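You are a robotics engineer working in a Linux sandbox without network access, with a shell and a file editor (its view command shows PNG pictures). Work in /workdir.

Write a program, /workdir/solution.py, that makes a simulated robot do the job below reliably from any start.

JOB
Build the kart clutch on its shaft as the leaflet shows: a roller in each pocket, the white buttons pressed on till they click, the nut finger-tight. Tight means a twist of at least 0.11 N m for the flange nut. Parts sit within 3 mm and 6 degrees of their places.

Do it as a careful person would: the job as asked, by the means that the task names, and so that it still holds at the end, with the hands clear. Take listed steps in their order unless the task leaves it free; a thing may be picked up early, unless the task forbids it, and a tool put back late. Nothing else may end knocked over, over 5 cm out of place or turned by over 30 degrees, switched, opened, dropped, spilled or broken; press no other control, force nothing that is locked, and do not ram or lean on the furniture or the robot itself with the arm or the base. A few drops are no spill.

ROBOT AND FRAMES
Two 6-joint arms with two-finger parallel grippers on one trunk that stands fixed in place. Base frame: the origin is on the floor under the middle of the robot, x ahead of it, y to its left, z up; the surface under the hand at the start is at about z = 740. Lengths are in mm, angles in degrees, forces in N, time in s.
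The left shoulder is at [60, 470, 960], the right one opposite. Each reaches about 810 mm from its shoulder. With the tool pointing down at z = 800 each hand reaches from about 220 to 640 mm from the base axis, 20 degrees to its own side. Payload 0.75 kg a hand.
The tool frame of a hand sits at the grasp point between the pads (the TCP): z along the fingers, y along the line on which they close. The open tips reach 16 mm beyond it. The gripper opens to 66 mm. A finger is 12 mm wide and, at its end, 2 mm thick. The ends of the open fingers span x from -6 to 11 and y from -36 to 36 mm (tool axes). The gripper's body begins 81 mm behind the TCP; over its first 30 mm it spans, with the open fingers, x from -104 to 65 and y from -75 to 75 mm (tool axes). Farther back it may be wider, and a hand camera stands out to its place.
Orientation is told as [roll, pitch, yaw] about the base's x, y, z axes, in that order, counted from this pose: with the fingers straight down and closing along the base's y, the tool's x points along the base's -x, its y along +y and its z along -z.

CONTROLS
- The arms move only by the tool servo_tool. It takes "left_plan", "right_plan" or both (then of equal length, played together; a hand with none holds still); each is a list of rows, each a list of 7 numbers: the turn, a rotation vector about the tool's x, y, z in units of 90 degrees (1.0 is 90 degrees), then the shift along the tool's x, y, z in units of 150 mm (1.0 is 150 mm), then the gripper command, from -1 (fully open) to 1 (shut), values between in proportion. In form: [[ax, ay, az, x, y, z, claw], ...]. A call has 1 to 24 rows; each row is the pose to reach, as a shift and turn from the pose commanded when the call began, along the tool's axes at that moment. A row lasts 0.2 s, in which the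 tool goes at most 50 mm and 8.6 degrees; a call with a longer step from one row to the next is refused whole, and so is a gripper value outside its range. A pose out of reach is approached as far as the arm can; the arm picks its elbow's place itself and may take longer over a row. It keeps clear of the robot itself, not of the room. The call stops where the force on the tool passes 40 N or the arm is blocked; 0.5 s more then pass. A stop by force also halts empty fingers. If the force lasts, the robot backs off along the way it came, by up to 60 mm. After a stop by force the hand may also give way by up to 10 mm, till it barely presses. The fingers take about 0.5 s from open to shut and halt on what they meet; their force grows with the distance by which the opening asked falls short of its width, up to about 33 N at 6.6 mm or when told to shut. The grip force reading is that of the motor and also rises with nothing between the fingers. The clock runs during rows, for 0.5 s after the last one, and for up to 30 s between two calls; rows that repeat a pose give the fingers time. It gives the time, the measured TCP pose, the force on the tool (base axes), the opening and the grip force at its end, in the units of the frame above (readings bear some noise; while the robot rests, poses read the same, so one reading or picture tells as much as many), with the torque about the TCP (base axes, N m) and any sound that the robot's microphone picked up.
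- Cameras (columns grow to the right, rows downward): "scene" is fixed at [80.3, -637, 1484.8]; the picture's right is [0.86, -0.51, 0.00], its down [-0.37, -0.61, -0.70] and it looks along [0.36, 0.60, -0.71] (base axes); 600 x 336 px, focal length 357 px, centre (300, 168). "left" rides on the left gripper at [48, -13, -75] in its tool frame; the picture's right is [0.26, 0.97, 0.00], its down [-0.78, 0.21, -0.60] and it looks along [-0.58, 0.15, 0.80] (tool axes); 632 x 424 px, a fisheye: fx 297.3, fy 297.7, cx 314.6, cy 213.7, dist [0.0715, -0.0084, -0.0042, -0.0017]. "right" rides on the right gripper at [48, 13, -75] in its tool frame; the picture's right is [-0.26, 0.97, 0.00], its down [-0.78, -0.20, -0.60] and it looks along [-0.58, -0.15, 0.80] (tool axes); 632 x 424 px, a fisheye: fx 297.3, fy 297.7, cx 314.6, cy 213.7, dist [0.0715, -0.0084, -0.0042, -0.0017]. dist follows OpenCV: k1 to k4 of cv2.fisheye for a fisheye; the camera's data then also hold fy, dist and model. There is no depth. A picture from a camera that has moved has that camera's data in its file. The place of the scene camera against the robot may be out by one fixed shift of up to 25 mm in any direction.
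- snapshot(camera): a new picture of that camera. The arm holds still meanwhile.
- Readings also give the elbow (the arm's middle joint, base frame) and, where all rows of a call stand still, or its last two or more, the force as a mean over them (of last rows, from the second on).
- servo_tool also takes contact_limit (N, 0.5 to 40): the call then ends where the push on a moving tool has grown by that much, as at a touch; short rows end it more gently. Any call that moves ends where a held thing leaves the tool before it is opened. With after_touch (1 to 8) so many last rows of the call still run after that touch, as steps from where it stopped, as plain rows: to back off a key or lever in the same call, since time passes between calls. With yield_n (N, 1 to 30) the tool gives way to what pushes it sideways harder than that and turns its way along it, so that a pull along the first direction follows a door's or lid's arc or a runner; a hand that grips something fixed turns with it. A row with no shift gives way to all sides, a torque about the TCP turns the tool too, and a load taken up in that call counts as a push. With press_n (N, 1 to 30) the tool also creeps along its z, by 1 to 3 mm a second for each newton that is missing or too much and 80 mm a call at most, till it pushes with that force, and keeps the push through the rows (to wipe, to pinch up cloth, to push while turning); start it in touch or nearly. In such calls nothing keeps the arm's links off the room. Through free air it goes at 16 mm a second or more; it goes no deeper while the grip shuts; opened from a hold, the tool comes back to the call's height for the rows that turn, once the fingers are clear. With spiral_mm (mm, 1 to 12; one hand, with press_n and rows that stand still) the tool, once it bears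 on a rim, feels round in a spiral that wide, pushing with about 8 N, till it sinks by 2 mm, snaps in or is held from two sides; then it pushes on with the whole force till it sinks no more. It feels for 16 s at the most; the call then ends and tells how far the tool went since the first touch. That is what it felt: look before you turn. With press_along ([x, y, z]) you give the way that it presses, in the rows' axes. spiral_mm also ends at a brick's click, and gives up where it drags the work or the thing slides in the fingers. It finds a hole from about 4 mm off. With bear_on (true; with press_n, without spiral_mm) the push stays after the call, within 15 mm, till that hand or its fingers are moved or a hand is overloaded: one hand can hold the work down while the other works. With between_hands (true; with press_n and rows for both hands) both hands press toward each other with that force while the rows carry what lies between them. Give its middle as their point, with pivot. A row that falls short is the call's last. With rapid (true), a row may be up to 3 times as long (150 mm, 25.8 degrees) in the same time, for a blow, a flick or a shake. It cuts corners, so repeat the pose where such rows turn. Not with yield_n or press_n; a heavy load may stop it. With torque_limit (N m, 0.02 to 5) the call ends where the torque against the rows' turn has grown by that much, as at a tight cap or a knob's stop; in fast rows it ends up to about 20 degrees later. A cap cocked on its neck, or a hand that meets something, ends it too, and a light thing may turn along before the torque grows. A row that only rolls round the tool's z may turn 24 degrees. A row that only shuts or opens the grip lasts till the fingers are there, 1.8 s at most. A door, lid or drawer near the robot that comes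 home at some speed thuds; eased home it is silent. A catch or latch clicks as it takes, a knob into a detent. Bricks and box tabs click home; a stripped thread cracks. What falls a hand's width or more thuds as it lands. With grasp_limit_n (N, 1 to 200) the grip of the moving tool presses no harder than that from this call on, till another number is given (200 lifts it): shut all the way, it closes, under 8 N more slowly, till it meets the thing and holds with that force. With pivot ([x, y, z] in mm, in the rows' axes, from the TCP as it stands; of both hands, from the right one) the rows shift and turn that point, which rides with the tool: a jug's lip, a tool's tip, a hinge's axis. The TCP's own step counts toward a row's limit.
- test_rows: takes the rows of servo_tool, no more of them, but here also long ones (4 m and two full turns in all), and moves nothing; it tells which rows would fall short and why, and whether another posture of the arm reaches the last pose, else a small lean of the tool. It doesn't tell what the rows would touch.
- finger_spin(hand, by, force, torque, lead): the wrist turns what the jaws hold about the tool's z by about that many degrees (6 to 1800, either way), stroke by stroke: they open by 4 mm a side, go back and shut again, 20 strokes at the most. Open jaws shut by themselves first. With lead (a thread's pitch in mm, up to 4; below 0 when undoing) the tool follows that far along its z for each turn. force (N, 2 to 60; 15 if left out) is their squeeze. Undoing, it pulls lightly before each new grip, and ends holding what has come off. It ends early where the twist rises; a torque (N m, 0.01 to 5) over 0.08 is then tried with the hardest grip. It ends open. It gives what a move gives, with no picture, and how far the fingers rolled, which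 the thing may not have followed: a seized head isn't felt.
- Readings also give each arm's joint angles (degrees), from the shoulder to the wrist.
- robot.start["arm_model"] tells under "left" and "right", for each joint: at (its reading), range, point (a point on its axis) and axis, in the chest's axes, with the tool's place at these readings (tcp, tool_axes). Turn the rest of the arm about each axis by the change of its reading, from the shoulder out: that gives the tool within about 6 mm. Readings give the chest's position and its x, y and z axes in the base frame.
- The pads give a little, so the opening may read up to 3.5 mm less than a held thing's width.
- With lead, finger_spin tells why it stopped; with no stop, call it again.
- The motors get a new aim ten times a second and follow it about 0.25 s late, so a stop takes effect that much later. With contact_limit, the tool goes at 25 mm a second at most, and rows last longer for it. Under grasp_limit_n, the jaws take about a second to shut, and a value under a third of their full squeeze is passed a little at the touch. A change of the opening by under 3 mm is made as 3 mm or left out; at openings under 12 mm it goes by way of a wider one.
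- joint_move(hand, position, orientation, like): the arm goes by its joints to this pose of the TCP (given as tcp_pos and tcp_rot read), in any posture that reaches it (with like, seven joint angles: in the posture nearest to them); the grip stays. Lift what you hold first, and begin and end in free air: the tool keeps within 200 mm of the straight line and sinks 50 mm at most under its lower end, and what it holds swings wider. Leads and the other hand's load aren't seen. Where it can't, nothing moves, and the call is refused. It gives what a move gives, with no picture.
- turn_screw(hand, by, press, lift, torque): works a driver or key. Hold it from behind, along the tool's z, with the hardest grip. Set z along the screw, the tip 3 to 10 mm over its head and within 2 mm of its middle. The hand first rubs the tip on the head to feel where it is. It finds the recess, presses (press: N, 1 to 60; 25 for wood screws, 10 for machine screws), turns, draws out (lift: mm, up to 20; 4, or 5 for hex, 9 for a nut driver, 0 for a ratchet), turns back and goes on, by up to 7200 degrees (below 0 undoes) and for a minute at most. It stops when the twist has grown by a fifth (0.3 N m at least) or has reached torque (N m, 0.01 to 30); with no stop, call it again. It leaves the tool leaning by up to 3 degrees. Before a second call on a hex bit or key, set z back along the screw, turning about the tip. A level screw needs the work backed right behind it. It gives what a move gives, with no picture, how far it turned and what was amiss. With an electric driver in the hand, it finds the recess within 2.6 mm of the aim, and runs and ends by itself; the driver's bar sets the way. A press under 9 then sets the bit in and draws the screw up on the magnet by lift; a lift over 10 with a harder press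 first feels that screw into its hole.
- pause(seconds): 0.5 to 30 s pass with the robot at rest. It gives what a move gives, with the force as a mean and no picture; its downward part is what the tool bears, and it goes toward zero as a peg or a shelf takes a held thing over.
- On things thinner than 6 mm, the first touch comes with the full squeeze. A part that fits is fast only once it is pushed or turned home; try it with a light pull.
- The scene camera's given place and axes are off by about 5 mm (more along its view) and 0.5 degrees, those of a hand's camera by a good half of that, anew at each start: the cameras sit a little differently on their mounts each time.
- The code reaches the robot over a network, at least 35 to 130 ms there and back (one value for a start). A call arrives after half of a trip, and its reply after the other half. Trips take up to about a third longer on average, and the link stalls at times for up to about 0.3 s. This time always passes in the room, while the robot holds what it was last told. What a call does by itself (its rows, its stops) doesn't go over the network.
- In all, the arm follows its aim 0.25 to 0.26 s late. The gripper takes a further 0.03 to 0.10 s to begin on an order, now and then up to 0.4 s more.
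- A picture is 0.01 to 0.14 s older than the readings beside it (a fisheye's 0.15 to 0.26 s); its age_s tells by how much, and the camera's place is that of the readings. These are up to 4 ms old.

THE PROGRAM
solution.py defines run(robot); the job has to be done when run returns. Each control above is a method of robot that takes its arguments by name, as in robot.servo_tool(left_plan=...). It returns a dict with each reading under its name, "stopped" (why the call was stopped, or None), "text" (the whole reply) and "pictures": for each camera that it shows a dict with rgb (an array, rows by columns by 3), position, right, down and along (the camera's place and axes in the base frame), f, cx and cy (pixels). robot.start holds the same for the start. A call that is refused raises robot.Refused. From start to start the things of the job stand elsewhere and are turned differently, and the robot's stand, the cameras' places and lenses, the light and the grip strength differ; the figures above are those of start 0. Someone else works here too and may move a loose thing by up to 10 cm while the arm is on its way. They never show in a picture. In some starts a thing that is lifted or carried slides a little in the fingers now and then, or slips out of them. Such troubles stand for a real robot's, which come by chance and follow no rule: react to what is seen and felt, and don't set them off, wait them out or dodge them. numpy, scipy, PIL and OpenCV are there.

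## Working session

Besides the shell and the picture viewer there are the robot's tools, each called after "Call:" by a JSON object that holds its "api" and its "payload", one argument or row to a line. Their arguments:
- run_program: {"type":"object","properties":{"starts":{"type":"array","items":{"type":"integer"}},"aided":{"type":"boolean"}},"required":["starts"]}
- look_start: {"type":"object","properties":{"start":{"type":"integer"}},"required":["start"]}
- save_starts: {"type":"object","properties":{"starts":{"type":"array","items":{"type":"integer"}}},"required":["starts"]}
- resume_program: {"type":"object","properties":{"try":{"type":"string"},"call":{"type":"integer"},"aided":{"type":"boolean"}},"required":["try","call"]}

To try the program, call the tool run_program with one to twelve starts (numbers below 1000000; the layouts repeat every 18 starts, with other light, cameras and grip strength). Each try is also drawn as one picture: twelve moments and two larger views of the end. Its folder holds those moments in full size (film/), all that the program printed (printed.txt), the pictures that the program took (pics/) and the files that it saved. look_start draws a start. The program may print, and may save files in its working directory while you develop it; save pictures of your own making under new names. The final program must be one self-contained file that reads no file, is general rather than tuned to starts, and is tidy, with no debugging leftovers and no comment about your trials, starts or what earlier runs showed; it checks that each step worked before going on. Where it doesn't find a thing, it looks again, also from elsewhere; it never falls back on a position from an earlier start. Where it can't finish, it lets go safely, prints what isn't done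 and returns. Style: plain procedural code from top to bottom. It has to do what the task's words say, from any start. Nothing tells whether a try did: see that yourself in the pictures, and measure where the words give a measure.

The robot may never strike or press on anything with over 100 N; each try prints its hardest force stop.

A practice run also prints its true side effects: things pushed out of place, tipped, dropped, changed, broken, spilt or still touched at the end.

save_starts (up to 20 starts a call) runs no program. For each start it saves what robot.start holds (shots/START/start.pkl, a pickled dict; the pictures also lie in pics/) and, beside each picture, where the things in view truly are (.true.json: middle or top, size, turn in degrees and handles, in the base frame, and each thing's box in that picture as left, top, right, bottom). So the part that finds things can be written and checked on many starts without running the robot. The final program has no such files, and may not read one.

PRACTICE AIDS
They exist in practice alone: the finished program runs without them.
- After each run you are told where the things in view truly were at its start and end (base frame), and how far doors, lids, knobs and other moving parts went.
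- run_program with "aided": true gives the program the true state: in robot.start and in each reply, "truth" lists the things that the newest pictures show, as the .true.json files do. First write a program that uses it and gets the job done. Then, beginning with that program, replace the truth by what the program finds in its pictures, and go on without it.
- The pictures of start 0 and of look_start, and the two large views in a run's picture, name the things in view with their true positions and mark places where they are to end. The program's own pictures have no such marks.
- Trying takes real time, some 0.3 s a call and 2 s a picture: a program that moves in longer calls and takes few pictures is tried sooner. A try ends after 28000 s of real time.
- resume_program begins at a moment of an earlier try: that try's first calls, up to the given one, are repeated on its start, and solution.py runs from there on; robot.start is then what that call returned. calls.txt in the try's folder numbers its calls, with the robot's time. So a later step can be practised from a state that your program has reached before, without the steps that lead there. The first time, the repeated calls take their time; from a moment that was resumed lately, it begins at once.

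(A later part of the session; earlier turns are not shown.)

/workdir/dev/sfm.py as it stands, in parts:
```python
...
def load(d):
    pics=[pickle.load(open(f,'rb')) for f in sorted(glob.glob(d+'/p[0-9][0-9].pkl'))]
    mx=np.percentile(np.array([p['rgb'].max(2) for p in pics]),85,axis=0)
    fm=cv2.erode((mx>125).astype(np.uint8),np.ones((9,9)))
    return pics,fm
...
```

Call:
{"api": "run_program", "payload": {
  "starts": [0,5,13,3],
  "aided": true
}}

```text
start 0: the program ran to its end; ended at 1891 s after 837 calls; force stops 0; side effects: none; picture: runs/023_start0/film.png
truly, at the start (base frame, mm): shaft spacer middle [565.0, 206.0, 745.0], turned 155.0 degrees; fixed sheave middle [253.0, -58.0, 769.0], turned -47.0 degrees; idler bushing middle [452.0, 67.0, 747.0], turned -117.0 degrees; sliding sheave middle [469.0, 318.0, 756.0], turned -55.0 degrees; roller weight middle [433.0, -200.0, 757.0], turned -7.0 degrees; roller weight middle [427.0, -241.0, 757.0], turned -7.0 degrees; roller weight middle [422.0, -283.0, 757.0], turned -7.0 degrees; roller weight middle [482.0, -206.0, 757.0], turned -7.0 degrees; roller weight middle [477.0, -248.0, 757.0], turned -7.0 degrees; roller weight middle [472.0, -289.0, 757.0], turned -7.0 degrees; ramp plate middle [237.0, -206.0, 748.0], turned 169.0 degrees; thick washer middle [446.0, -411.0, 742.0], turned 103.0 degrees; slide button middle [593.0, -258.0, 746.0], turned 70.0 degrees; slide button middle [585.0, -22.0, 746.0], turned 57.0 degrees; slide button middle [316.0, -399.0, 746.0], turned -26.0 degrees; flange nut middle [590.0, -80.0, 747.0], turned -24.0 degrees
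truly, at the end (base frame, mm): fixed sheave middle [445.0, -59.0, 809.0], turned -55.0 degrees; sliding sheave middle [445.0, -59.0, 822.0], turned -2.0 degrees; roller weight middle [429.0, -27.0, 827.0], turned -62.0 degrees; roller weight middle [481.0, -61.0, 827.0], turned -2.0 degrees; roller weight middle [427.0, -87.0, 827.0], turned -122.0 degrees; roller weight middle [410.0, -58.0, 827.0], turned 178.0 degrees; roller weight middle [461.0, -87.0, 827.0], turned -62.0 degrees; roller weight middle [464.0, -28.0, 827.0], turned -122.0 degrees; ramp plate middle [445.0, -60.0, 846.0], turned -2.0 degrees; thick washer middle [445.0, -59.0, 856.0], turned 101.0 degrees; slide button middle [410.0, -37.0, 839.0], turned 169.0 degrees; slide button middle [482.0, -39.0, 839.0], turned 123.0 degrees; slide button middle [444.0, -101.0, 839.0], turned 105.0 degrees; flange nut middle [590.0, -80.0, 747.0], turned -24.0 degrees; roller rest middle [451.0, -244.0, 746.0], turned -97.0 degrees
calibration: 3767 marks, misfit 0.37 mm
setback: the fixed sheave is not where it was
setback: the roller is not in its pocket
setback: the button slipped out of the fingers
setback: no grip on the nut is within reach
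setback: no grip on the nut is within reach
setback: no grip on the nut is within reach
setback: no grip on the nut is within reach
setback: no grip on the nut is within reach
setback: no grip on the nut is within reach
setback: no grip on the nut is within reach
setback: no grip on the nut is within reach
not done: nut

start 5: the program ran to its end; ended at 2261 s after 1002 calls; force stops 0; side effects: none; picture: runs/023_start5/film.png
truly, at the start (base frame, mm): shaft spacer middle [449.0, -14.0, 745.0], turned -79.0 degrees; fixed sheave middle [312.0, 64.0, 769.0], turned 73.0 degrees; idler bushing middle [557.0, -46.0, 747.0], turned 119.0 degrees; sliding sheave middle [462.0, 234.0, 756.0], turned -86.0 degrees; roller weight middle [469.0, -338.0, 757.0], turned 24.0 degrees; roller weight middle [486.0, -376.0, 757.0], turned 24.0 degrees; roller weight middle [503.0, -414.0, 757.0], turned 24.0 degrees; roller weight middle [515.0, -317.0, 757.0], turned 24.0 degrees; roller weight middle [532.0, -356.0, 757.0], turned 24.0 degrees; roller weight middle [549.0, -394.0, 757.0], turned 24.0 degrees; ramp plate middle [426.0, -579.0, 748.0], turned 147.0 degrees; thick washer middle [308.0, -238.0, 742.0], turned -34.0 degrees; slide button middle [394.0, -342.0, 746.0], turned -58.0 degrees; slide button middle [544.0, -569.0, 746.0], turned -101.0 degrees; slide button middle [612.0, -294.0, 746.0], turned 42.0 degrees; flange nut middle [574.0, -168.0, 747.0], turned -154.0 degrees
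truly, at the end (base frame, mm): fixed sheave middle [444.0, -160.0, 809.0], turned 71.0 degrees; idler bushing middle [445.0, -160.0, 799.0], turned 164.0 degrees; sliding sheave middle [444.0, -160.0, 822.0], turned -123.0 degrees; roller weight middle [425.0, -190.0, 827.0], turned -123.0 degrees; roller weight middle [476.0, -163.0, 827.0], turned 177.0 degrees; roller weight middle [462.0, -133.0, 827.0], turned 60.0 degrees; roller weight middle [410.0, -159.0, 827.0], turned -179.0 degrees; roller weight middle [492.0, -163.0, 835.0], turned -1.0 degrees; roller weight middle [429.0, -131.0, 827.0], turned 117.0 degrees; ramp plate middle [426.0, -579.0, 748.0], turned 147.0 degrees; thick washer middle [308.0, -238.0, 742.0], turned -34.0 degrees; slide button middle [394.0, -342.0, 746.0], turned -58.0 degrees; slide button middle [544.0, -569.0, 746.0], turned -101.0 degrees; slide button middle [612.0, -294.0, 746.0], turned 42.0 degrees; flange nut middle [268.0, -160.0, 747.0], turned -62.0 degrees; roller rest middle [507.0, -366.0, 746.0], turned -66.0 degrees
calibration: 3997 marks, misfit 0.28 mm
setback: the fixed sheave slipped out of the fingers
setback: the roller is not in its pocket
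setback: no roller is to be seen
setback: no roller is to be seen
setback: no roller is to be seen
setback: no roller is to be seen
setback: no roller is to be seen
setback: no roller is to be seen
setback: no roller is to be seen
setback: no roller is to be seen
not done: roller, button, button, button, ramp plate, washer, nut

start 13: the program ran to its end; ended at 2134 s after 973 calls; force stops 0; side effects: none; picture: runs/023_start13/film.png
truly, at the start (base frame, mm): shaft spacer middle [383.0, -50.0, 745.0], turned -70.0 degrees; fixed sheave middle [539.0, 327.0, 769.0], turned 23.0 degrees; idler bushing middle [366.0, 340.0, 747.0], turned -53.0 degrees; sliding sheave middle [412.0, 491.0, 756.0], turned 177.0 degrees; roller weight middle [474.0, -16.0, 757.0], turned -12.0 degrees; roller weight middle [465.0, -57.0, 757.0], turned -12.0 degrees; roller weight middle [456.0, -98.0, 757.0], turned -12.0 degrees; roller weight middle [522.0, -27.0, 757.0], turned -12.0 degrees; roller weight middle [513.0, -68.0, 757.0], turned -12.0 degrees; roller weight middle [504.0, -109.0, 757.0], turned -12.0 degrees; ramp plate middle [316.0, -269.0, 748.0], turned 56.0 degrees; thick washer middle [566.0, -183.0, 742.0], turned 30.0 degrees; slide button middle [413.0, -221.0, 746.0], turned -15.0 degrees; slide button middle [495.0, -172.0, 746.0], turned -52.0 degrees; slide button middle [594.0, 201.0, 746.0], turned -11.0 degrees; flange nut middle [566.0, 89.0, 747.0], turned 130.0 degrees
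truly, at the end (base frame, mm): fixed sheave middle [446.0, 140.0, 809.0], turned 29.0 degrees; sliding sheave middle [445.0, 140.0, 822.0], turned 113.0 degrees; roller weight middle [478.0, 137.0, 827.0], turned -7.0 degrees; roller weight middle [425.0, 113.0, 827.0], turned 52.0 degrees; roller weight middle [431.0, 172.0, 827.0], turned 114.0 degrees; roller weight middle [465.0, 167.0, 827.0], turned -127.0 degrees; roller weight middle [412.0, 144.0, 827.0], turned 169.0 degrees; roller weight middle [458.0, 109.0, 827.0], turned -67.0 degrees; ramp plate middle [316.0, -269.0, 748.0], turned 56.0 degrees; thick washer middle [566.0, -183.0, 742.0], turned 30.0 degrees; slide button middle [413.0, -221.0, 746.0], turned -15.0 degrees; slide button middle [495.0, -172.0, 746.0], turned -52.0 degrees; slide button middle [594.0, 201.0, 746.0], turned -11.0 degrees; flange nut middle [273.0, 0.0, 747.0], turned -2.0 degrees
calibration: 3388 marks, misfit 0.30 mm
setback: the fixed sheave slipped out of the fingers
setback: the roller is not in its pocket
setback: no roller is to be seen
setback: no roller is to be seen
setback: no roller is to be seen
setback: no roller is to be seen
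setback: no roller is to be seen
setback: no roller is to be seen
setback: no roller is to be seen
not done: roller, button, button, button, ramp plate, washer, nut

start 3: the program ran to its end; ended at 2308 s after 1007 calls; force stops 0; side effects: none; picture: runs/023_start3/film.png
truly, at the start (base frame, mm): shaft spacer middle [365.0, 81.0, 745.0], turned 37.0 degrees; fixed sheave middle [506.0, 87.0, 769.0], turned 11.0 degrees; idler bushing middle [278.0, 166.0, 747.0], turned 137.0 degrees; sliding sheave middle [644.0, 225.0, 756.0], turned 97.0 degrees; roller weight middle [372.0, -226.0, 757.0], turned -4.0 degrees; roller weight middle [369.0, -268.0, 757.0], turned -4.0 degrees; roller weight middle [365.0, -310.0, 757.0], turned -4.0 degrees; roller weight middle [422.0, -230.0, 757.0], turned -4.0 degrees; roller weight middle [418.0, -272.0, 757.0], turned -4.0 degrees; roller weight middle [415.0, -314.0, 757.0], turned -4.0 degrees; ramp plate middle [498.0, -446.0, 748.0], turned -84.0 degrees; thick washer middle [340.0, -143.0, 742.0], turned 9.0 degrees; slide button middle [626.0, -76.0, 746.0], turned -150.0 degrees; slide button middle [362.0, -374.0, 746.0], turned 146.0 degrees; slide button middle [406.0, -477.0, 746.0], turned 28.0 degrees; flange nut middle [475.0, -9.0, 747.0], turned 72.0 degrees
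truly, at the end (base frame, mm): fixed sheave middle [495.0, -111.0, 809.0], turned 48.0 degrees; sliding sheave middle [496.0, -110.0, 822.0], turned 127.0 degrees; roller weight middle [529.0, -106.0, 827.0], turned 7.0 degrees; roller weight middle [474.0, -81.0, 827.0], turned 127.0 degrees; roller weight middle [518.0, -138.0, 827.0], turned -53.0 degrees; roller weight middle [483.0, -140.0, 827.0], turned -113.0 degrees; roller weight middle [509.0, -80.0, 827.0], turned 68.0 degrees; roller weight middle [463.0, -115.0, 827.0], turned -173.0 degrees; ramp plate middle [498.0, -446.0, 748.0], turned -84.0 degrees; thick washer middle [340.0, -143.0, 742.0], turned 9.0 degrees; slide button middle [260.0, -36.0, 746.0], turned -118.0 degrees; slide button middle [362.0, -374.0, 746.0], turned 146.0 degrees; slide button middle [406.0, -477.0, 746.0], turned 28.0 degrees; flange nut middle [475.0, -9.0, 747.0], turned 72.0 degrees; roller rest middle [392.0, -270.0, 746.0], turned -94.0 degrees
calibration: 3574 marks, misfit 0.31 mm
setback: the roller does not go into its pocket
setback: the roller is not in its pocket
setback: the roller does not go into its pocket
setback: the roller is not in its pocket
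setback: no roller is to be seen
setback: no roller is to be seen
setback: no roller is to be seen
setback: no roller is to be seen
setback: no roller is to be seen
setback: no roller is to be seen
setback: no roller is to be seen
not done: roller, roller, button, button, button, ramp plate, washer, nut
```

```bash
cd /workdir && cat runs/023_start0/dbg.txt | cut -c1-170 | grep -v -E 'spot|bring' | sed -n 1,140p
```

```text
60 kept
60 == spacer left 0.76 True 15/28 -60/28
64   fits [67.]
64    tint spacer [-112.  -20.  -47.]
64 sight spacer [-0.7  0.3  0. ] 0.00 0.67 1.00
68 down [-0.6  0.  -0.5] [-1.7  1.4  1.7]
69 gripped [-1.4  0.1 -0.7] 30.40
71 in hand [ 1.2 -0.2  0. ] 0.65
75 regrip [-0.4  0.1  0.7] -1.38 0.61 0.60
77 sink 101.62 7.62 [  0.4  -0.9 -90.1] [-2.2  3.  -0.1]
78 sink 90.09 10.09 [ -0.8  -0.1 -81. ] [-0.4  0.4  1.1]
79 sink 81.04 5.50 [ -0.7   0.1 -76.3] [-1.7  1.7  1.5]
80 sink 76.26 13.00 [ -0.3   0.  -63.8] [-1.   0.8  1. ]
81 sink 63.83 13.00 [ -0.   -0.5 -49.9] [-2.7  3.7  0.7]
82 sink 49.93 13.00 [  0.4   0.2 -35.6] [-1.6  3.   0.8]
83 sink 35.58 13.00 [  0.3  -0.9 -20.7] [-4.2  6.5  0.9]
84 sink 20.72 13.00 [ 0.1 -0.9 -4.5] [-4.   5.5  0.8]
85 sink 4.50 6.50 [-0.2  0.2  0.2] [-4.9  6.7  3.9]
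91    tint spacer [-109.  -13.  -40.]
91    tint spacer [-81.  -5. -28.]
91    tint spacer [-76.  -3. -22.]
91    tint spacer [-59.  -0. -14.]
91    tint spacer [-42.   7. -13.]
91    tint spacer [-38.   1. -13.]
91    tint spacer [-22.  -0. -10.]
91    tint spacer [-12.  -3.  -7.]
91    tint spacer [-13.  -2.  -7.]
91    tint spacer [-2. -2. -2.]
91    tint spacer [-2. -1. -1.]
91    tint spacer [  2.  -5. -11.]
91    tint spacer [ -4. -13. -33.]
91 on shaft spacer [ 0.1 -0.1 -0.4] 0.37 [57. 43. 39. 27. 24. 24. 20. 23. 27. 23. 26. 35. 39.]
91 ## done spacer True cpu 1 t 214.10
91 kept
91 == button right 4.56 False 42/35 15/35
97   fits [68. 37. 57. 36.]
97   hole 0.94 0.67 0.57
97    tint button [ 43. -16. -36.]
97 sight button [-0.7 -1.   0. ] 1.55 0.67 1.00
102 down [-0.8  0.1  0.7] [-6.2 -5.8  2. ]
103 gripped [-1.6 -1.7 -2.2] 11.90
105 in hand [0.5 0.1 0. ] 0.21
109 put down [ 2.4 -7.8 -0.3]
112 == fixed sheave right 0.46 True 45/10 45/10
115   fits [9.]
115    tint fixed sheave [-9. -1.  1.]
115 sight fixed sheave [6.  7.7 0. ] 0.00 0.09 0.17
115 SETBACK the fixed sheave is not where it was
128 == fixed sheave right 0.46 True 15/10 15/10
131   fits [53.]
131    tint fixed sheave [-25.  -2.  29.]
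131 sight fixed sheave [-0.7  0.4  0. ] 0.00 0.53 0.66
136 down [-0.3 -1.3 -0.5] [0.5 0.8 1.6]
137 gripped [ 0.2 -1.4 -0.5] 23.80
139 in hand [-0.5 -0.2  0. ] 0.49
142 regrip [-0.9 -0.   0.3] -1.41 0.56 0.48
144 sink 91.66 7.66 [ -0.4  -0.1 -83.5] [-1.9 -2.3 -2.3]
145 sink 83.50 5.50 [ -0.6  -0.8 -78.3] [-1.5 -1.7 -2.2]
146 sink 78.31 8.31 [ -1.1  -0.  -70.5] [-3.1 -3.4 -1.7]
147 sink 70.55 5.50 [ -0.3  -0.3 -67.3] [-0.9 -1.5 -0.5]
148 sink 67.25 13.00 [  0.8   0.6 -52.7] [-3.8 -5.  -3.2]
149 sink 52.66 13.00 [  0.1   0.8 -37.7] [ 1.1  1.5 -1.3]
150 sink 37.67 13.00 [  0.7   0.8 -23. ] [-4.  -5.2 -2.6]
151 sink 23.00 13.00 [ 1.   1.5 -8.1] [-4.  -4.5 -2.3]
152 sink 8.14 10.14 [ 0.5  0.4 -0.2] [-3.9 -5.   4.5]
158    tint fixed sheave [-26.  -1.  29.]
158    tint fixed sheave [-26.  -0.  29.]
158    tint fixed sheave [-26.  -0.  29.]
158    tint fixed sheave [-21.  -1.  27.]
158    tint fixed sheave [-21.  -1.  26.]
158    tint fixed sheave [-20.  -0.   3.]
158    tint fixed sheave [ 3. -1. -2.]
158    tint fixed sheave [ 6. -1. -2.]
158    tint fixed sheave [ 1. -1. -2.]
158    tint fixed sheave [ 10.  -5. -21.]
158    tint fixed sheave [ 13.  -8. -28.]
158    tint fixed sheave [ 29. -14. -35.]
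158 on shaft fixed sheave [ 0.3 -0.2  0.9] 0.54 [72. 66. 41. 29. 26. 24. 15. 20. 19. 16. 24. 16.]
158 ## done fixed sheave True cpu 4 t 356.60
158 kept
158 == idler left 1.05 True -90/28 -60/28
164   fits [61.]
164    tint idler [-69.  43.  52.]
164 sight idler [-0.3  1.3  0. ] 0.00 0.61 1.00
167 down [-0.2 -0.2 -0.4] [-2.2  2.2  1.3]
168 gripped [-1.6  0.8 -0.7] 33.30
170 in hand [ 1.1 -0.3  0. ] 0.57
173 regrip [-0.5  0.   0.7] -0.99 0.57 0.56
175 sink 80.61 8.61 [ -0.1  -0.7 -72.1] [-2.4  3.2  0.4]
176 sink 72.10 5.50 [ -0.4  -0.2 -67.2] [-1.5  1.9  0.6]
177 sink 67.23 9.23 [ -0.5  -0.6 -58.7] [-1.4  1.6  0.8]
178 sink 58.75 5.50 [ -0.6  -0.7 -55.2] [-0.1 -0.1  1. ]
179 sink 55.19 11.19 [  0.3  -1.7 -42.2] [-4.4  6.3  0.1]
180 sink 42.18 13.00 [ -1.    0.5 -32.2] [-0.2  1.2  2. ]
181 sink 32.19 13.00 [ -0.6  -0.  -19.3] [ 0.5 -1.   0.6]
182 sink 19.31 13.00 [-0.7 -0.1 -6.4] [-1.3  1.   1.2]
183 sink 6.44 8.44 [-0.7 -0.2  0.1] [-1.5  1.7  2.3]
189    tint idler [-66.  33.  34.]
189    tint idler [-52.   2.  -6.]
189    tint idler [-42.   1.  -6.]
189    tint idler [-38.   0.  -5.]
189    tint idler [-22.   1.  -2.]
189    tint idler [-14.  -1.  -6.]
189    tint idler [-4. -0.  0.]
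189    tint idler [-3. -0.  0.]
189    tint idler [ 1. -0.  0.]
189    tint idler [ 1. -0. -1.]
189 on shaft idler [-0.5 -0.2  0.4] 0.42 [55. 38. 32. 16. 19. 19. 18. 18. 16. 16.]
189 ## done idler True cpu 1 t 426.60
189 kept
189 == sliding sheave left 1.12 True -116/28 -59/28
193   fits [56. 52.]
193    tint sliding sheave [-13. -18. -42.]
193 sight sliding sheave [-0.9  1.6  0. ] 0.49 0.56 1.00
196 down [ 1.5 -0.4  0.8] [-0.7  0.3 -1.4]
197 gripped [ 2.2 -0.6  0.2] 33.00
199 in hand [-1.1 -0.1  0. ] 0.48
203 regrip [-0.3 -0.1  1.4] 0.05 0.49 0.43
209 sink 67.11 9.11 [  0.7  -1.8 -60.4] [-3.2  4.2 -2.1]
210 sink 60.40 5.50 [  0.4  -1.1 -59. ] [-2.2  3.2 -1.6]
214 felt [  0.6  -2.4 -55.6] [ 1.  -1.3 -1.7]
215 sink 55.58 11.58 [  2.4  -2.1 -45.5] [-4.4  5.7 -2.2]
216 sink 45.52 5.50 [ -0.5  -1.  -43. ] [ 2.2 -2.6 -0.5]
217 sink 42.96 12.96 [  0.2   0.2 -35.4] [-0.6  0.1 -1. ]
218 sink 35.42 5.50 [ -0.4  -1.1 -31.6] [-1.9  3.1 -1.8]
219 sink 31.57 5.50 [ -0.3  -0.1 -30.9] [-0.4  0.7 -0.9]
223 felt [ -0.3  -0.3 -31.1] [-0.3  0.1 -1.1]
224 sink 31.11 5.50 [ -0.7   0.1 -30.1] [ 1.1 -2.3  0. ]
229 felt [ -0.1   1.  -28.7] [ 1.7 -2.3 -1.2]
230 sink 28.74 13.00 [ -1.    0.6 -23. ] [ 1.1 -1.7 -0.5]
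231 sink 23.00 13.00 [  0.4  -0.7 -13.5] [-5.2  6.6 -1.9]
232 sink 13.52 13.00 [-0.6  0.4 -7.2] [-0.8  0.9 -0.4]
233 sink 7.17 9.17 [-0.7  0.9 -5.9] [-0.2  0.  -0.2]
239 felt [ 0.6 -0.8 -2.7] [-5.7  7.7 -2.2]
240 sink 2.69 5.50 [-0.3 -0.1 -0.1] [ 3.3 -3.9  1.1]
246    tint sliding sheave [-32. -18. -44.]
246    tint sliding sheave [-34. -18. -44.]
246    tint sliding sheave [-32. -17. -42.]
246    tint sliding sheave [-25. -13. -37.]
246    tint sliding sheave [-8. -6. -4.]
```

View /workdir/runs/023_start0/film.png

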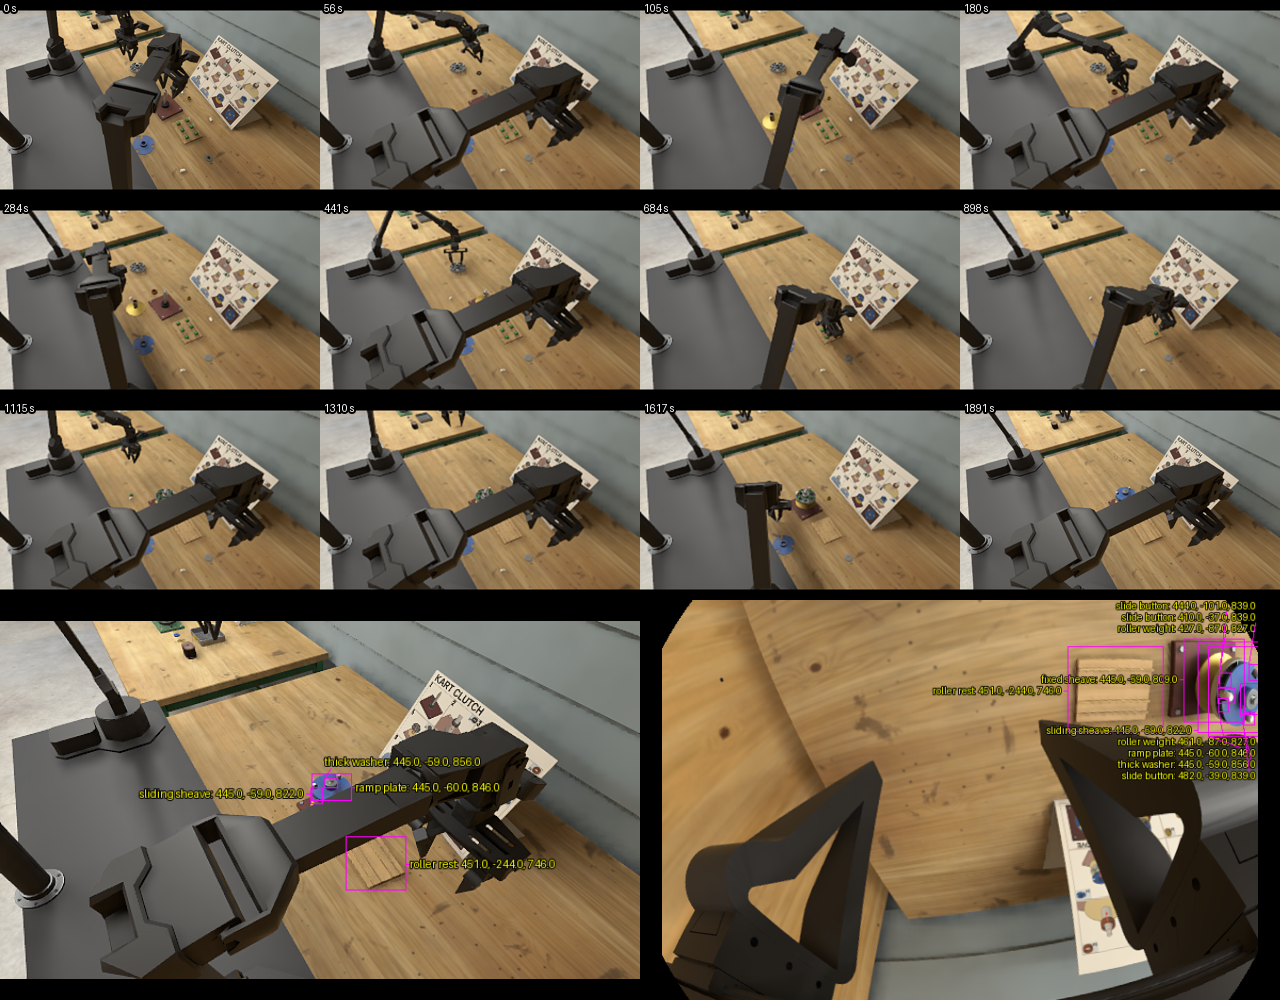

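```bash
cd /workdir && cat runs/023_start0/dbg.txt | cut -c1-150 | grep -v -E 'spot|bring|tint|kept|fits' | awk '$1>=246' | sed -n 1,260p
```

```text
246 on shaft sliding sheave [-0.2  0.7 -2.1] 0.46 [66. 49. 37. 32. 25. 26. 27. 27. 28.]
246 ## done sliding sheave True cpu 4 t 608.40
246 == roller right 0.40 True -8/0 -179/0
251 sight roller [-0.2 -0.5  0. ] 1.79 0.57 1.00
255 down [-1.  -0.4  1.1] [ 4.   2.7 -2.5]
256 gripped [-1.6 -0.5  1.2] 11.90
258 in hand [-0.2 -0.2  0. ] 0.51
263 regrip [-2.7 -0.1  3.3] -4.91 0.72 0.56
263 sheave [-0.3 -0.9  0. ] -0.18 0.59
265 sink 9.52 5.50 [-0.6 -0.8 -6.1] [-1.  -0.7  1. ]
266 sink 6.11 5.50 [-0.5 -0.7 -2.8] [0.7 1.3 1.2]
267 sink 2.82 5.50 [1.1 0.5 1.4] [-1.5 -1.9  1.8]
273 sheave [-0.4 -0.5  0. ] 0.49 0.62
273 pocket 180 [0.  1.1 0.8] 0.58 0.61 1.00
273 ## done roller True cpu 2 t 669.20
273 == roller right 0.40 True -12/0 61/0
277 sight roller [-0.8 -0.6  0. ] 1.75 0.52 1.00
279 down [-1.4 -3.1 -0.2] [-1.9 -1.5  1.1]
280 gripped [-2.3 -3.4 -0.4] 11.90
282 in hand [0.4 0.1 0. ] 0.49
286 regrip [-2.6  0.1  4. ] -0.97 0.53 0.47
286 sheave [-1.2 -0.5  0. ] -0.04 0.46
288 sink 12.75 7.75 [-0.8 -0.2 -4.6] [-1.6 -1.7  0.8]
289 sink 4.56 5.50 [ 0.1 -0.2  2.2] [-3.9 -3.8  1.2]
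296 sheave [-1.3 -0.4  0. ] 0.06 0.59
296 pocket 240 [-0.   1.2 -0.1] -3.11 0.65 1.00
296 ## done roller True cpu 2 t 718.90
296 == roller right 0.40 True -11/0 -58/0
300 sight roller [ 0.8 -0.4  0. ] 1.52 0.54 1.00
303 down [-2.  -1.3  0.1] [-3.3 -1.9  1.4]
304 gripped [-2.2 -1.5 -0.6] 11.90
306 in hand [ 0.2 -0.4  0. ] 0.50
309 regrip [-0.7 -0.2  1.2] 3.58 0.64 0.62
309 sheave [-0.3 -0.1  0. ] 0.01 0.59
312 sink 12.72 7.72 [-1.2  0.  -5. ] [-3.6 -3.5  0.5]
313 sink 5.04 5.50 [-0.9 -1.1 -1.5] [-2.2 -1.7  1.3]
314 sink 1.51 5.50 [-1.3 -1.4 -0.2] [-0.5 -0.2  1.4]
320 sheave [0.6 0.1 0. ] 1.70 0.65
320 pocket 300 [0.  2.6 1.5] 2.86 0.71 1.00
320 ## done roller True cpu 1 t 770.00
320 == roller right 0.45 True -7/0 -177/-10
323 sight roller [ 0.3 -0.4  0. ] 1.97 0.57 1.00
325 down [1.  0.4 0.5] [-0.2  0.4  1.5]
326 gripped [1.1 0.2 0.3] 11.90
328 in hand [-0.3  0.   0. ] 0.47
333 regrip [-1.4  0.3  2.1] 7.57 0.56 0.48
333 sheave [-0.2 -0.5  0. ] -0.13 0.60
335 sink 9.63 5.50 [ 1.  -0.2 -3.3] [-5.3 -5.5  0.1]
336 sink 3.31 5.50 [-1.4 -2.5 -0. ] [0.7 0.8 1.4]
342 sheave [0.1 0.1 0. ] 3.52 0.64
342 pocket 0 [0.  4.4 0.8] -0.97 0.63 1.00
342 ## done roller True cpu 1 t 815.50
342 == roller right 0.46 True -9/0 -53/-10
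346 sight roller [ 0.3 -0.4  0. ] 1.40 0.53 1.00
350 down [-0.4  0.1 -0. ] [-2.8 -1.8  1.2]
351 gripped [ 0.1  0.7 -0.4] 11.90
353 in hand [-2.2 -0.3  0. ] 0.48
357 regrip [-1.  -0.   1.8] 1.68 0.61 0.59
357 sheave [0.1 1.  0. ] 0.07 0.51
359 sink 12.79 7.79 [-0.6 -0.9 -6.5] [-0.3 -0.3  1. ]
360 sink 6.46 5.50 [-0.6 -0.7 -2.2] [1.  1.4 1.1]
361 sink 2.17 5.50 [-0.2 -0.5  1.7] [-0.4 -0.7  1.4]
367 sheave [0.6 0.3 0. ] 0.28 0.64
367 pocket 120 [-0.   4.2 -2. ] 1.47 0.64 1.00
367 SETBACK the roller is not in its pocket
374 sheave [0.6 0.8 0. ] -0.24 0.66
383 == roller right 0.47 True -11/0 -53/-10
387 sight roller [-1.5 -0.4  0. ] 2.62 0.53 1.00
390 down [ 0.1 -0.2 -0.3] [ 2.1  0.4 -2.6]
391 gripped [-0.4 -0.5 -0.7] 11.90
393 in hand [-0.  -0.1  0. ] 0.50
397 regrip [ 1.3 -0.2  3.3] 9.74 0.45 0.38
397 sheave [0.2 1.5 0. ] 0.16 0.51
399 sink 14.57 9.57 [ -2.1  -3.3 -14.1] [-1.1 -1.3  7.8]
402 felt [ -1.5  -5.3 -13.6] [5.2 6.  0.3]
403 sink 13.60 8.60 [  2.3  -4.6 -11. ] [-3.9 -2.5  4.8]
404 sink 10.99 5.99 [  3.7  -5.1 -10.5] [-4.4 -2.4  5. ]
408 felt [ 6.4 -6.4 -7.6] [-0.7  0.3 -1.1]
409 sink 7.64 5.50 [ 2.3 -3.7 -4.9] [-3.1 -2.1  2.6]
410 sink 4.91 5.50 [ 2.3 -5.2 -3.1] [-1.4  0.9  5.8]
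411 sink 3.13 5.50 [ 2.7 -4.7 -3.2] [-4.7 -3.8  4.4]
417 sheave [ 0.9 -0.9  0. ] -8.67 0.64
417 pocket 120 [-0.   3.9 -1.5] 0.42 0.71 1.00
417 ## done roller True cpu 4 t 982.10
478 == roller left 2.24 False 11/0 -60/0
482 sight roller [-0.2  1.   0. ] 3.41 0.50 1.00
487 down [ 0.4 -1.1 -0. ] [-0.8  1.5  1.3]
488 gripped [ 0.7 -1.5 -0. ] 11.90
490 in hand [-0.4 -0.6  0. ] 0.46
493 put down [ 1.5 -1.2  0.1]
496 == roller right 0.50 True 119/0 57/10
502 sight roller [-3.  3.  0.] 0.33 0.52 1.00
504 down [-0.  -0.2  0.5] [-2.3 -5.4  1.4]
505 gripped [-0.2  0.5  0.4] 11.90
507 in hand [-0.5  0.1  0. ] 0.50
511 regrip [-0.4 -0.1  1.1] 2.32 0.57 0.56
511 sheave [-0.2 -0.8  0. ] -0.15 0.57
515 sink 13.70 8.70 [-0.2 -0.5 -6.7] [-1.  -1.3  0.8]
516 sink 6.72 5.50 [-0.1 -0.3 -2.5] [-1.4 -1.4  0.7]
517 sink 2.55 5.50 [-1.2  0.2  1. ] [-2.2 -2.5  2.1]
524 sheave [-0.2 -0.9  0. ] -0.38 0.60
524 pocket 60 [0.  0.7 0.9] -3.15 0.56 1.00
524 ## done roller True cpu 7 t 1210.00
524 == button left 1.59 True 13/40 90/-50
530   hole 0.99 0.59 0.49
530 sight button [-1.8 -0.4  0. ] 176.11 0.59 1.00
530 == button left 1.58 True -162/40 90/-50
535   hole -0.05 0.37 0.46
535 sight button [3.4 0.6 0. ] 2.71 0.46 1.00
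539 down [ 0.3 -0.  -0.3] [-0.8  0.5  1.1]
540 gripped [ 0.9 -0.5 -0.5] 11.60
542 in hand [ 0.3 -0.1  0. ] 0.46
546 regrip [ 0.6 -0.1 -1.1] 1.24 0.56 0.54
546 sheave [0.8 1.5 0. ] 0.12 0.50
548 sink 14.33 5.50 [ 1.1  0.4 -8.8] [-2.   1.6  1.9]
549 sink 8.78 5.50 [ 1.   0.1 -2.1] [-5.3  4.3  2.7]
550 sink 2.12 5.50 [ 0.2  0.9 -1.5] [-3.7  3.1  4.3]
552 sheave [1.  2.5 0. ] -1.17 0.46
552 on pin [ 1.   1.1 -0.8]
553 press 4.00 [ 0.4 -0.5  0.3] [-0.2  0.   6.2]
554 press 8.00 [ 0.4 -1.3  1.5] [-1.7  1.5 10.5]
555 press 12.00 [ 0.4 -1.2  2. ] [ 0.   0.1 15.3]
556 press 16.00 [ 0.4 -1.2  2.1] [-0.8  1.2 18.7]
557 press 20.00 [ 0.3 -1.1  2.1] [-3.4  3.9 23.2]
558 press 24.00 [ 0.2 -1.2  2.5] [-0.6  0.8 26. ]
559   !! servo_tool None heard: snap
559 press 28.00 [-0.1 -1.6  3.6] [ 0.1 -0.3 29.1]
566 sheave [-1.3 -0.7  0. ] -0.35 0.60
566 ## done button True cpu 4 t 1304.00
566 == button right 3.53 False -4/10 -15/10
571   hole None 0.55 0.49
571 sight button [-0.1 -0.7  0. ] 1.81 0.55 1.00
575 down [ 0.9  0.4 -0.5] [-3.2 -1.2  1.3]
576 gripped [ 0.8  0.5 -0.5] 21.40
578 in hand [-0.1  0.4  0. ] 0.45
581 put down [0.4 2.4 0.7]
584 == button left 1.57 True -120/45 -180/-45
590   hole -0.04 0.42 0.47
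590 sight button [0.  3.6 0. ] 0.94 0.47 1.00
594 down [ 1.3 -0.2  0.2] [-2.6  3.4  2. ]
595 gripped [ 0.9  0.2 -0.2] 11.60
597 in hand [ 1.7 -0.2  0. ] 0.48
601 regrip [ 1.5 -0.4 -2.7] 1.41 0.55 0.51
601 sheave [-3.1 -0.6  0. ] 0.38 0.45
605 sink 16.17 7.17 [ -0.7   1.3 -13.1] [ 0.  -0.5  1.7]
606 sink 13.08 5.50 [  0.3   0.5 -10.1] [ 0.2 -1.   1.5]
607 sink 10.10 5.50 [-0.   0.9 -7.9] [-0.8  2.6  1.6]
608 sink 7.93 9.93 [-0.2  0.8 -2.2] [-0.1  0.4  1.4]
609 sink 2.20 5.50 [-0.4  0.8 -1.3] [-0.3  0.4  1.6]
611 sheave [-3.4 -0.3  0. ] 0.04 0.42
611 on pin [-0.7  0.7  0. ]
612 press 4.00 [ 0.2 -1.   1.1] [ 1.4 -3.1  6.3]
613 press 8.00 [ 0.1 -1.   1.4] [ 1.1 -1.   9.5]
614 press 12.00 [-0.  -1.2  1.7] [ 1.1  0.5 12.9]
615 press 16.00 [ 0.1 -1.1  2.5] [ 0.8 -2.1 17.6]
616 press 20.00 [ 0.3 -0.8  2.8] [ 1.5 -3.  21.4]
617 press 24.00 [ 0.2 -0.6  3. ] [ 1.9 -4.  24.9]
618   !! servo_tool None heard: snap
618 press 28.00 [ 1.1 -0.4  3.6] [ 0.1  2.5 27.5]
625 sheave [ 0.5 -0.2  0. ] 0.05 0.52
625 ## done button True cpu 4 t 1435.10
625 == button right 3.60 False 10/-10 89/-10
630   hole None 0.56 0.51
630 sight button [-2.6 -0.8  0. ] 8.65 0.51 1.00
632 down [ 0.5 -0.2  0.7] [-2.1 -1.   1.4]
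633 gripped [ 0.6 -0.7  0.2] 12.20
635 in hand [-2.7 -0.4  0. ] 0.32
636 SETBACK the button slipped out of the fingers
644 sheave [ 0.4 -1.2  0. ] 0.19 0.55
653 == button right 3.66 False 55/10 -45/10
656   hole 0.64 0.60 0.55
656 sight button [-1. -1.  0.] 0.60 0.60 1.00
658 down [-1.7  0.8  0.8] [-2.3 -0.5  1.9]
659 gripped [-2.9  0.2  0.5] 11.90
661 in hand [ 2.7 -0.4  0. ] 0.46
664 put down [-2.   2.3  1.1]
667 == button right 1.57 True 119/45 -180/-45
672   hole 0.45 0.34 0.37
672 sight button [ 3.8 -9.3  0. ] 165.43 0.34 1.00
672 == button right 3.49 False 105/0 -59/0
675   hole None 0.45 0.40
675 sight button [-3.8 11.   0. ] 16.23 0.45 1.00
675 == button right 3.49 False -163/0 15/0
679   hole None 0.52 0.56
679 sight button [ 0.1 -0.5  0. ] 0.21 0.52 1.00
682 down [-0.7  0.4 -0.7] [-0.2  1.2  1.5]
683 gripped [-0.7  1.3 -0.6] 21.80
685 in hand [ 1.2 -0.3  0. ] 0.45
689 put down [0.1 2.7 0.2]
692 == button right 1.57 True 120/45 -180/-45
696   hole 0.91 0.55 0.49
696 sight button [-0.  -1.5  0. ] 178.36 0.55 1.00
696 == button right 3.49 False 121/0 -60/0
699   hole None 0.59 0.49
699 sight button [-0.4  2.3  0. ] 0.25 0.59 1.00
702 down [0.1 1.3 0.3] [0.2 1.1 1.6]
703 gripped [1.2 3.  0.3] 11.90
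705 in hand [-1.8 -0.1  0. ] 0.47
709 put down [ 0.8  0.3 -0.1]
712 == button right 1.57 True 120/45 -180/-45
717   hole -0.08 0.34 0.35
717 sight button [-0.4 -3.   0. ] 6.98 0.35 1.00
719 down [-0.3 -0.4  0.6] [ 0.  -0.4  1.6]
720 gripped [-0.5 -0.6  0.2] 11.90
722 in hand [-0.1 -0.   0. ] 0.45
726 regrip [ 0.8  0.  -1.8] 0.33 0.52 0.51
726 sheave [-0.4 -2.3  0. ] -0.06 0.52
730 sink 16.29 7.29 [ 0.6 -0.  -9.2] [-0.1 -0.8  1.3]
731 sink 9.15 5.50 [ 0.7  0.2 -3. ] [-0.1 -0.9  1.8]
732 sink 3.01 5.50 [-0.7 -0.5 -2.3] [-1.5 -3.1  6.5]
734 sheave [-0.8 -2.4  0. ] 0.69 0.49
734 on pin [-0.4 -0.2 -1.3]
735 press 4.00 [0.2 0.8 1.3] [1.8 0.7 7.2]
736 press 8.00 [0.4 1.  1.8] [-0.7 -3.2 11.7]
737 press 12.00 [0.2 0.9 2.2] [-0.  -1.9 15.6]
738 press 16.00 [-0.5  0.7  2.8] [-0.8 -2.5 18.7]
739 press 20.00 [-0.4  0.7  3. ] [ 0.6 -1.6 21.1]
740 press 24.00 [-0.1  0.8  3.3] [-0.2 -3.6 24.4]
741 press 28.00 [-0.2  0.7  3.8] [-1.5 -5.  28.8]
742 press 32.00 [-0.1  0.5  5. ] [-0.6 -3.7 31.2]
743   !! servo_tool None heard: snap
743 press 36.00 [0.1 0.2 8.5] [ 0.1 -2.9 34.1]
750 sheave [-0.7  0.3  0. ] -0.44 0.54
750 ## done button True cpu 10 t 1710.50
750 == ramp plate right 0.46 True 168/10 -3/10
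753 sight ramp plate [-1.5 -1.9  0. ] 0.16 0.62 0.94
757 down [-0.   0.3  0.9] [-0.5 -0.5  1. ]
758 gripped [0.4 0.8 0.8] 29.40
760 in hand [ 0.5 -0.1  0. ] 0.54
765 regrip [0.2 0.  0.6] 0.42 0.57 0.56
767 sink 33.19 7.19 [  0.1  -0.1 -28.2] [ 0.2  0.4 -0.6]
768 sink 28.16 5.50 [  0.1  -0.2 -24.6] [-0.2 -0.4 -0.7]
769 sink 24.56 12.56 [  1.6   1.4 -10.6] [-3.5 -4.1 -2.6]
770 sink 10.62 5.50 [ 0.5  0.1 -7.6] [ 1.   1.1 -0.5]
771 sink 7.59 5.50 [ 0.6 -0.2 -3.6] [-1.2 -1.4 -0.8]
772 sink 3.55 5.55 [ 0.5 -0.1 -1.1] [-0.7 -0.4  0.6]
773 sink 1.06 5.50 [ 0.8 -0.4 -0.2] [-0.9 -0.8  0.4]
779 on shaft ramp plate [-0.7 -0.3 -0.8] 0.54 [73. 59. 34. 26. 25.]
779 ## done ramp plate True cpu 1 t 1772.80
779 == washer right 0.06 True 90/10 86/10
783 sight washer [-0.9  0.2  0. ] 0.00 0.75 1.00
785 down [ 1.4  0.7 -0. ] [-2.8 -0.3  4.4]
786 gripped [ 1.6  0.3 -0.2] 30.00
788 in hand [ 0.2 -0.   0. ] 0.67
791 regrip [ 1.   0.  -1.1] -0.72 0.66 0.65
794 sink 17.98 7.98 [-0.1  0.1 -9.2] [-4.  -3.7 -0.3]
795 sink 9.17 5.50 [ 0.3 -0.3 -5. ] [-4.  -4.2  1.5]
796 sink 5.01 7.01 [ 0.2 -0.3  0.3] [-5.7 -5.4  2.3]
802 on shaft washer [-0.1  0.  -0.1] 0.63 [83. 79. 36.]
802 ## done washer True cpu 1 t 1818.30
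802 == nut left inf True 55/-35 26/-35
802 SETBACK no grip on the nut is within reach
806 == nut left inf True 55/-35 26/-35
806 SETBACK no grip on the nut is within reach
810 == nut left inf True 55/-35 26/-35
810 SETBACK no grip on the nut is within reach
814 == nut left inf True 55/-35 26/-35
814 SETBACK no grip on the nut is within reach
818 == nut left inf True 55/-35 26/-35
818 SETBACK no grip on the nut is within reach
```

```bash
cd /workdir && ls start0 start0/pics shots/0 shots/0/pics; python3 - <<'EOF'
import json,glob
for f in sorted(glob.glob('shots/0/pics/*.true.json'))[:1]:
    d=json.load(open(f)); print(json.dumps(d)[:2500])
EOF
ls runs/023_start0 | grep -v '^v[0-9]' | head -40; ls runs/023_start0/film; cat dev/lib.py
```

```text
shots/0:
pics
start.pkl

shots/0/pics:
000_left.json
000_left.png
000_left.true.json
000_right.json
000_right.png
000_right.true.json
000_scene.json
000_scene.png
000_scene.true.json

start0:
pics

start0/pics:
000_left.json
000_left.png
000_right.json
000_right.png
000_scene.json
000_scene.png
{"time_s": 0.0, "things": [{"name": "shaft spacer", "centre": [565.0, 206.0, 745.0], "size": [32.0, 32.0, 10.0], "yaw": 155.0, "tilt": 0, "foot_top_z": [740.0, 750.0], "box": [324, 241, 345, 261]}, {"name": "fixed sheave", "centre": [253.0, -58.0, 769.0], "size": [104.0, 104.0, 58.0], "yaw": -47.0, "tilt": 0, "foot_top_z": [740.0, 798.0], "box": [153, -79, 262, 25]}, {"name": "idler bushing", "centre": [452.0, 67.0, 747.0], "size": [34.0, 34.0, 14.0], "yaw": -117.0, "tilt": 0, "foot_top_z": [740.0, 754.0], "box": [251, 144, 279, 173]}, {"name": "sliding sheave", "centre": [469.0, 318.0, 756.0], "size": [104.0, 104.0, 32.0], "yaw": -55.0, "tilt": 0, "foot_top_z": [740.0, 772.0], "box": [395, 195, 457, 254]}, {"name": "roller weight", "centre":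 [433.0, -200.0, 757.0], "size": [18.0, 18.0, 13.0], "yaw": -7.0, "tilt": 90, "foot_top_z": [747.0, 766.0], "box": [74, 87, 92, 106]}, {"name": "roller weight", "centre": [427.0, -241.0, 757.0], "size": [18.0, 18.0, 13.0], "yaw": -7.0, "tilt": 90, "foot_top_z": [747.0, 766.0], "box": [53, 78, 71, 98]}, {"name": "roller weight", "centre": [422.0, -283.0, 757.0], "size": [18.0, 18.0, 13.0], "yaw": -7.0, "tilt": 90, "foot_top_z": [747.0, 766.0], "box": [33, 69, 51, 90]}, {"name": "roller weight", "centre": [482.0, -206.0, 757.0], "size": [18.0, 18.0, 13.0], "yaw": -7.0, "tilt": 90, "foot_top_z": [747.0, 766.0], "box": [73, 120, 88, 137]}, {"name": "roller weight", "centre": [477.0, -248.0, 757.0], "size": [18.0, 18.0, 13.0], "yaw": -7.0, "tilt": 90, "foot_top_z": [747.0, 766.0], "box": [52, 111, 68, 128]}, {"name": "roller weight", "centre": [472.0, -289.0, 757.0], "size": [18.0, 18.0, 13.0], "yaw": -7.0, "tilt": 90, "foot_top_z": [747.0, 766.0], "box": [33, 101, 48, 120]}, {"name": "ramp plate", "centre": [237.0, -206.0, 748.0], "size": [100.0, 99.0, 16.0], "yaw": 169.0, "tilt": 0, "foot_top_z": [740.0, 756.0], "box": [51, -107, 164, 6]}, {"name": "thick washer", "centre": [446.0, -411.0, 742.0], "size": [32.0, 32.0, 5.0], "yaw": 103.0, "tilt": 0, "foot_top_z": [740.0, 745.0], "box": [-8, 67, 12, 96]}, {"name": "slide button", "centre": [593.0, -258.0, 746.0], "size": [13.0, 13.0, 21.0], "yaw": 70.0, "tilt": 90, "foot_top_z": [740.0, 753.0]}, {"name": "slide button", "centre": [585.0, -22.0, 746.0], "size": [13.0, 13.0, 21.0], "yaw": 57.0, "tilt": 90, "foot_top_z": [740.0, 753.0], "box": [181, 212, 196, 226]}, {"name": "slide button", "centre": [316.0, -399.0, 746.0], "size": [13.0, 13.0, 21.0], "yaw": -26.0, "tilt": 90,
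arm.pkl
calls.txt
dbg.txt
film
film.png
log.pkl
pics
printed.txt
s158.pkl
s189.pkl
s246.pkl
s273.pkl
s296.pkl
s320.pkl
s342.pkl
s417.pkl
s524.pkl
s566.pkl
s60.pkl
s625.pkl
s750.pkl
s779.pkl
s802.pkl
s837.pkl
s91.pkl
solution.py
00_0s.png
01_56s.png
02_105s.png
03_180s.png
04_284s.png
05_441s.png
06_684s.png
07_898s.png
08_1115s.png
09_1310s.png
10_1617s.png
11_1891s.png
import glob, pickle, sys, time
for f in sorted(glob.glob('/workdir/src/[1-8]*.py')): exec(compile(open(f).read(),f,'exec'))
def dbg(*a): print(*a)
np.set_printoptions(precision=2,suppress=True,linewidth=170)
def oldview(f):
    p=pickle.load(open(f,'rb')); h=p['h']
    if 'lens' not in ARM[h]: learn_lens(h,{'pictures':{h:p},h+'_tcp_rot':p['rot'],h+'_tcp_pos':p['tcp']})
    v=dict(hand=h,q=p['q'],rgb=p['rgb'],width=p['width'],name=f.split('/')[-1][:-4])
    v['clear']=cv2.erode((blur(p['rgb'].max(2),2)>8).astype(np.uint8),disc(4))
    return locate(v)
def showcal():
    for h in HANDS: print(h,{k:np.round(ARM[h][k],2).tolist() for k in TERMS})
def save(name,im): cv2.imwrite(name,np.clip(im,0,255).astype(np.uint8)[...,::-1] if im.ndim==3 else np.clip(im,0,255).astype(np.uint8))
def tile(ims,cols):
    H=max(i.shape[0] for i in ims); W=max(i.shape[1] for i in ims)
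    ims=[np.pad(i,((0,H-i.shape[0]),(0,W-i.shape[1]),(0,0))) for i in ims]
    while len(ims)%cols: ims.append(np.zeros_like(ims[0]))
    return np.vstack([np.hstack(ims[i:i+cols]) for i in range(0,len(ims),cols)])
def rays_of(view,uv):
    L=ARM[view['hand']]['lens']; xy=(np.asarray(uv,float).reshape(-1,2)-L['centre'])/L['focal']; rd=np.linalg.norm(xy,axis=1)
    th=np.linspace(0,1.4,2000); t=np.interp(rd,th*np.polyval(np.r_[L['dist'][::-1],1],th**2),th)
    return np.c_[xy*(np.sin(t)/np.maximum(rd,1e-9))[:,None],np.cos(t)]@view['axes'].T
def gam(im,g=0.7): return 255*(np.clip(im,0,255)/255.)**g
def rect_h(v,c,z,half,s=6):
    a=np.arange(-half*s,half*s+1)/s; X,Y=np.meshgrid(a,a,indexing='ij')
    return sample(v['rgb'],project(v,np.dstack([c[0]+X,c[1]+Y,z+0*X])),cv2.INTER_CUBIC).astype(np.float32)
def rect_v(v,c,z0,z1,half,s=6,ticks=True):
    side=unit(np.cross(UP,at_height(c,0)-at_height(v['eye'],0)))
    Z,U=np.meshgrid(np.arange(z1*s,z0*s,-1)/s,np.arange(-half*s,half*s+1)/s,indexing='ij')
    im=np.ascontiguousarray(gam(sample(v['rgb'],project(v,at_height(c,0)+U[...,None]*side+Z[...,None]*UP),cv2.INTER_CUBIC)).astype(np.uint8))
    for z in range(int(z0),int(z1)):
        if z%5==0: cv2.line(im,(0,int((z1-z)*s)),(8,int((z1-z)*s)),(0,0,255),1); cv2.putText(im,str(z-740),(9,int((z1-z)*s)+4),0,0.35,(0,0,255),1)
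    for u in range(-half,half+1):
        cv2.line(im,((u+half)*s,0),((u+half)*s,9 if u%5==0 else 4),(0,0,255),1)
    return im
def circ(c,r,z,n=90):
    a=np.linspace(0,2*np.pi,n,endpoint=False); return np.c_[c[0]+r*np.cos(a),c[1]+r*np.sin(a),np.full(n,z)]
def draw(v,curves,box,s=4,g=0.7):
    x0,y0,x1,y1=box; im=np.ascontiguousarray(cv2.resize(gam(v['rgb'][y0:y1,x0:x1],g).astype(np.uint8),None,fx=s,fy=s,interpolation=cv2.INTER_CUBIC))
    for P in curves:
        for p in (project(v,P)-[x0,y0]+0.5)*s-0.5: cv2.circle(im,(int(round(p[0])),int(round(p[1]))),1,(255,0,0),-1)
    return im
def around(v,P,half):
    u=project(v,np.array(P,float)).round().astype(int); x0=int(np.clip(u[0]-half,0,632-2*half)); y0=int(np.clip(u[1]-half,0,424-2*half)); return (x0,y0,x0+2*half,y0+2*half)
def old4(n,h):
    p=pickle.load(open('/workdir/runs/004_start0/'+n+'.pkl','rb')); R=Rotation.from_euler('xyz',p['rot'],degrees=True).as_matrix()@TOOL_DOWN
    v=dict(hand=h,q=inverse(h,np.array(p['tcp']),R),rgb=p['rgb'],width=p['width'],name=n); v['clear']=np.ones((424,632),np.uint8); return locate(v)
def rect_l(v,c,yaw,z,u0,u1,w,s=10,g=0.8):
    U,W=np.meshgrid(np.arange(u0*s,u1*s+1)/s,np.arange(-w*s,w*s+1)/s)
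    P=at_height(c,z)+U[...,None]*heading(yaw)+W[...,None]*heading(yaw-90)
    im=np.ascontiguousarray(gam(sample(v['rgb'],project(v,P),cv2.INTER_CUBIC),g).astype(np.uint8))
    for u in range(int(u0),int(u1)+1):
        x=int((u-u0)*s); cv2.line(im,(x,0),(x,8 if u%5==0 else 4),(0,0,255),1)
        if u%10==0: cv2.putText(im,str(u),(x-6,20),0,0.35,(0,0,255),1)
    for u in range(-w,w+1): cv2.line(im,(0,int((u+w)*s)),(8 if u%5==0 else 4,int((u+w)*s)),(0,0,255),1)
    return im
def load_run(d,lo=0,hi=9999):
    ARM.update(pickle.load(open(d+'/arm.pkl','rb'))); out=[]
    for f in sorted(glob.glob(d+'/v*.pkl')):
        if lo<=int(f.split('/v')[-1][:-4])<=hi: out.append(load_view(f))
    return sorted(out,key=lambda v:v['call'])
def load_view(f):
    v=pickle.load(open(f,'rb')); LOAD[v['hand']]=v.get('load',0); locate(v); LOAD[v['hand']]=0; v['clear']=clear_of_fingers(v); return v
SURV=['runs/011_start0','runs/011_start1']+['runs/013_start%d'%s for s in (2,3,22,5,6,7,8,9,10,11,12,13)]
def truths(V):
    T={}
    for v in V:
        for t in v['truth'] or []: T[t['name'],tuple(t['centre'])]=t
    return list(T.values())
def overlay(v,kind,p,R,half=70,s=4):
    o=outline_of(kind,(v['eye']-p)@R); P=o[:,0]@R.T+p; return draw(v,[P],around(v,P.mean(0),half),s)
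def lying(yaw): return rot_z(yaw)@rot_y(90)
```

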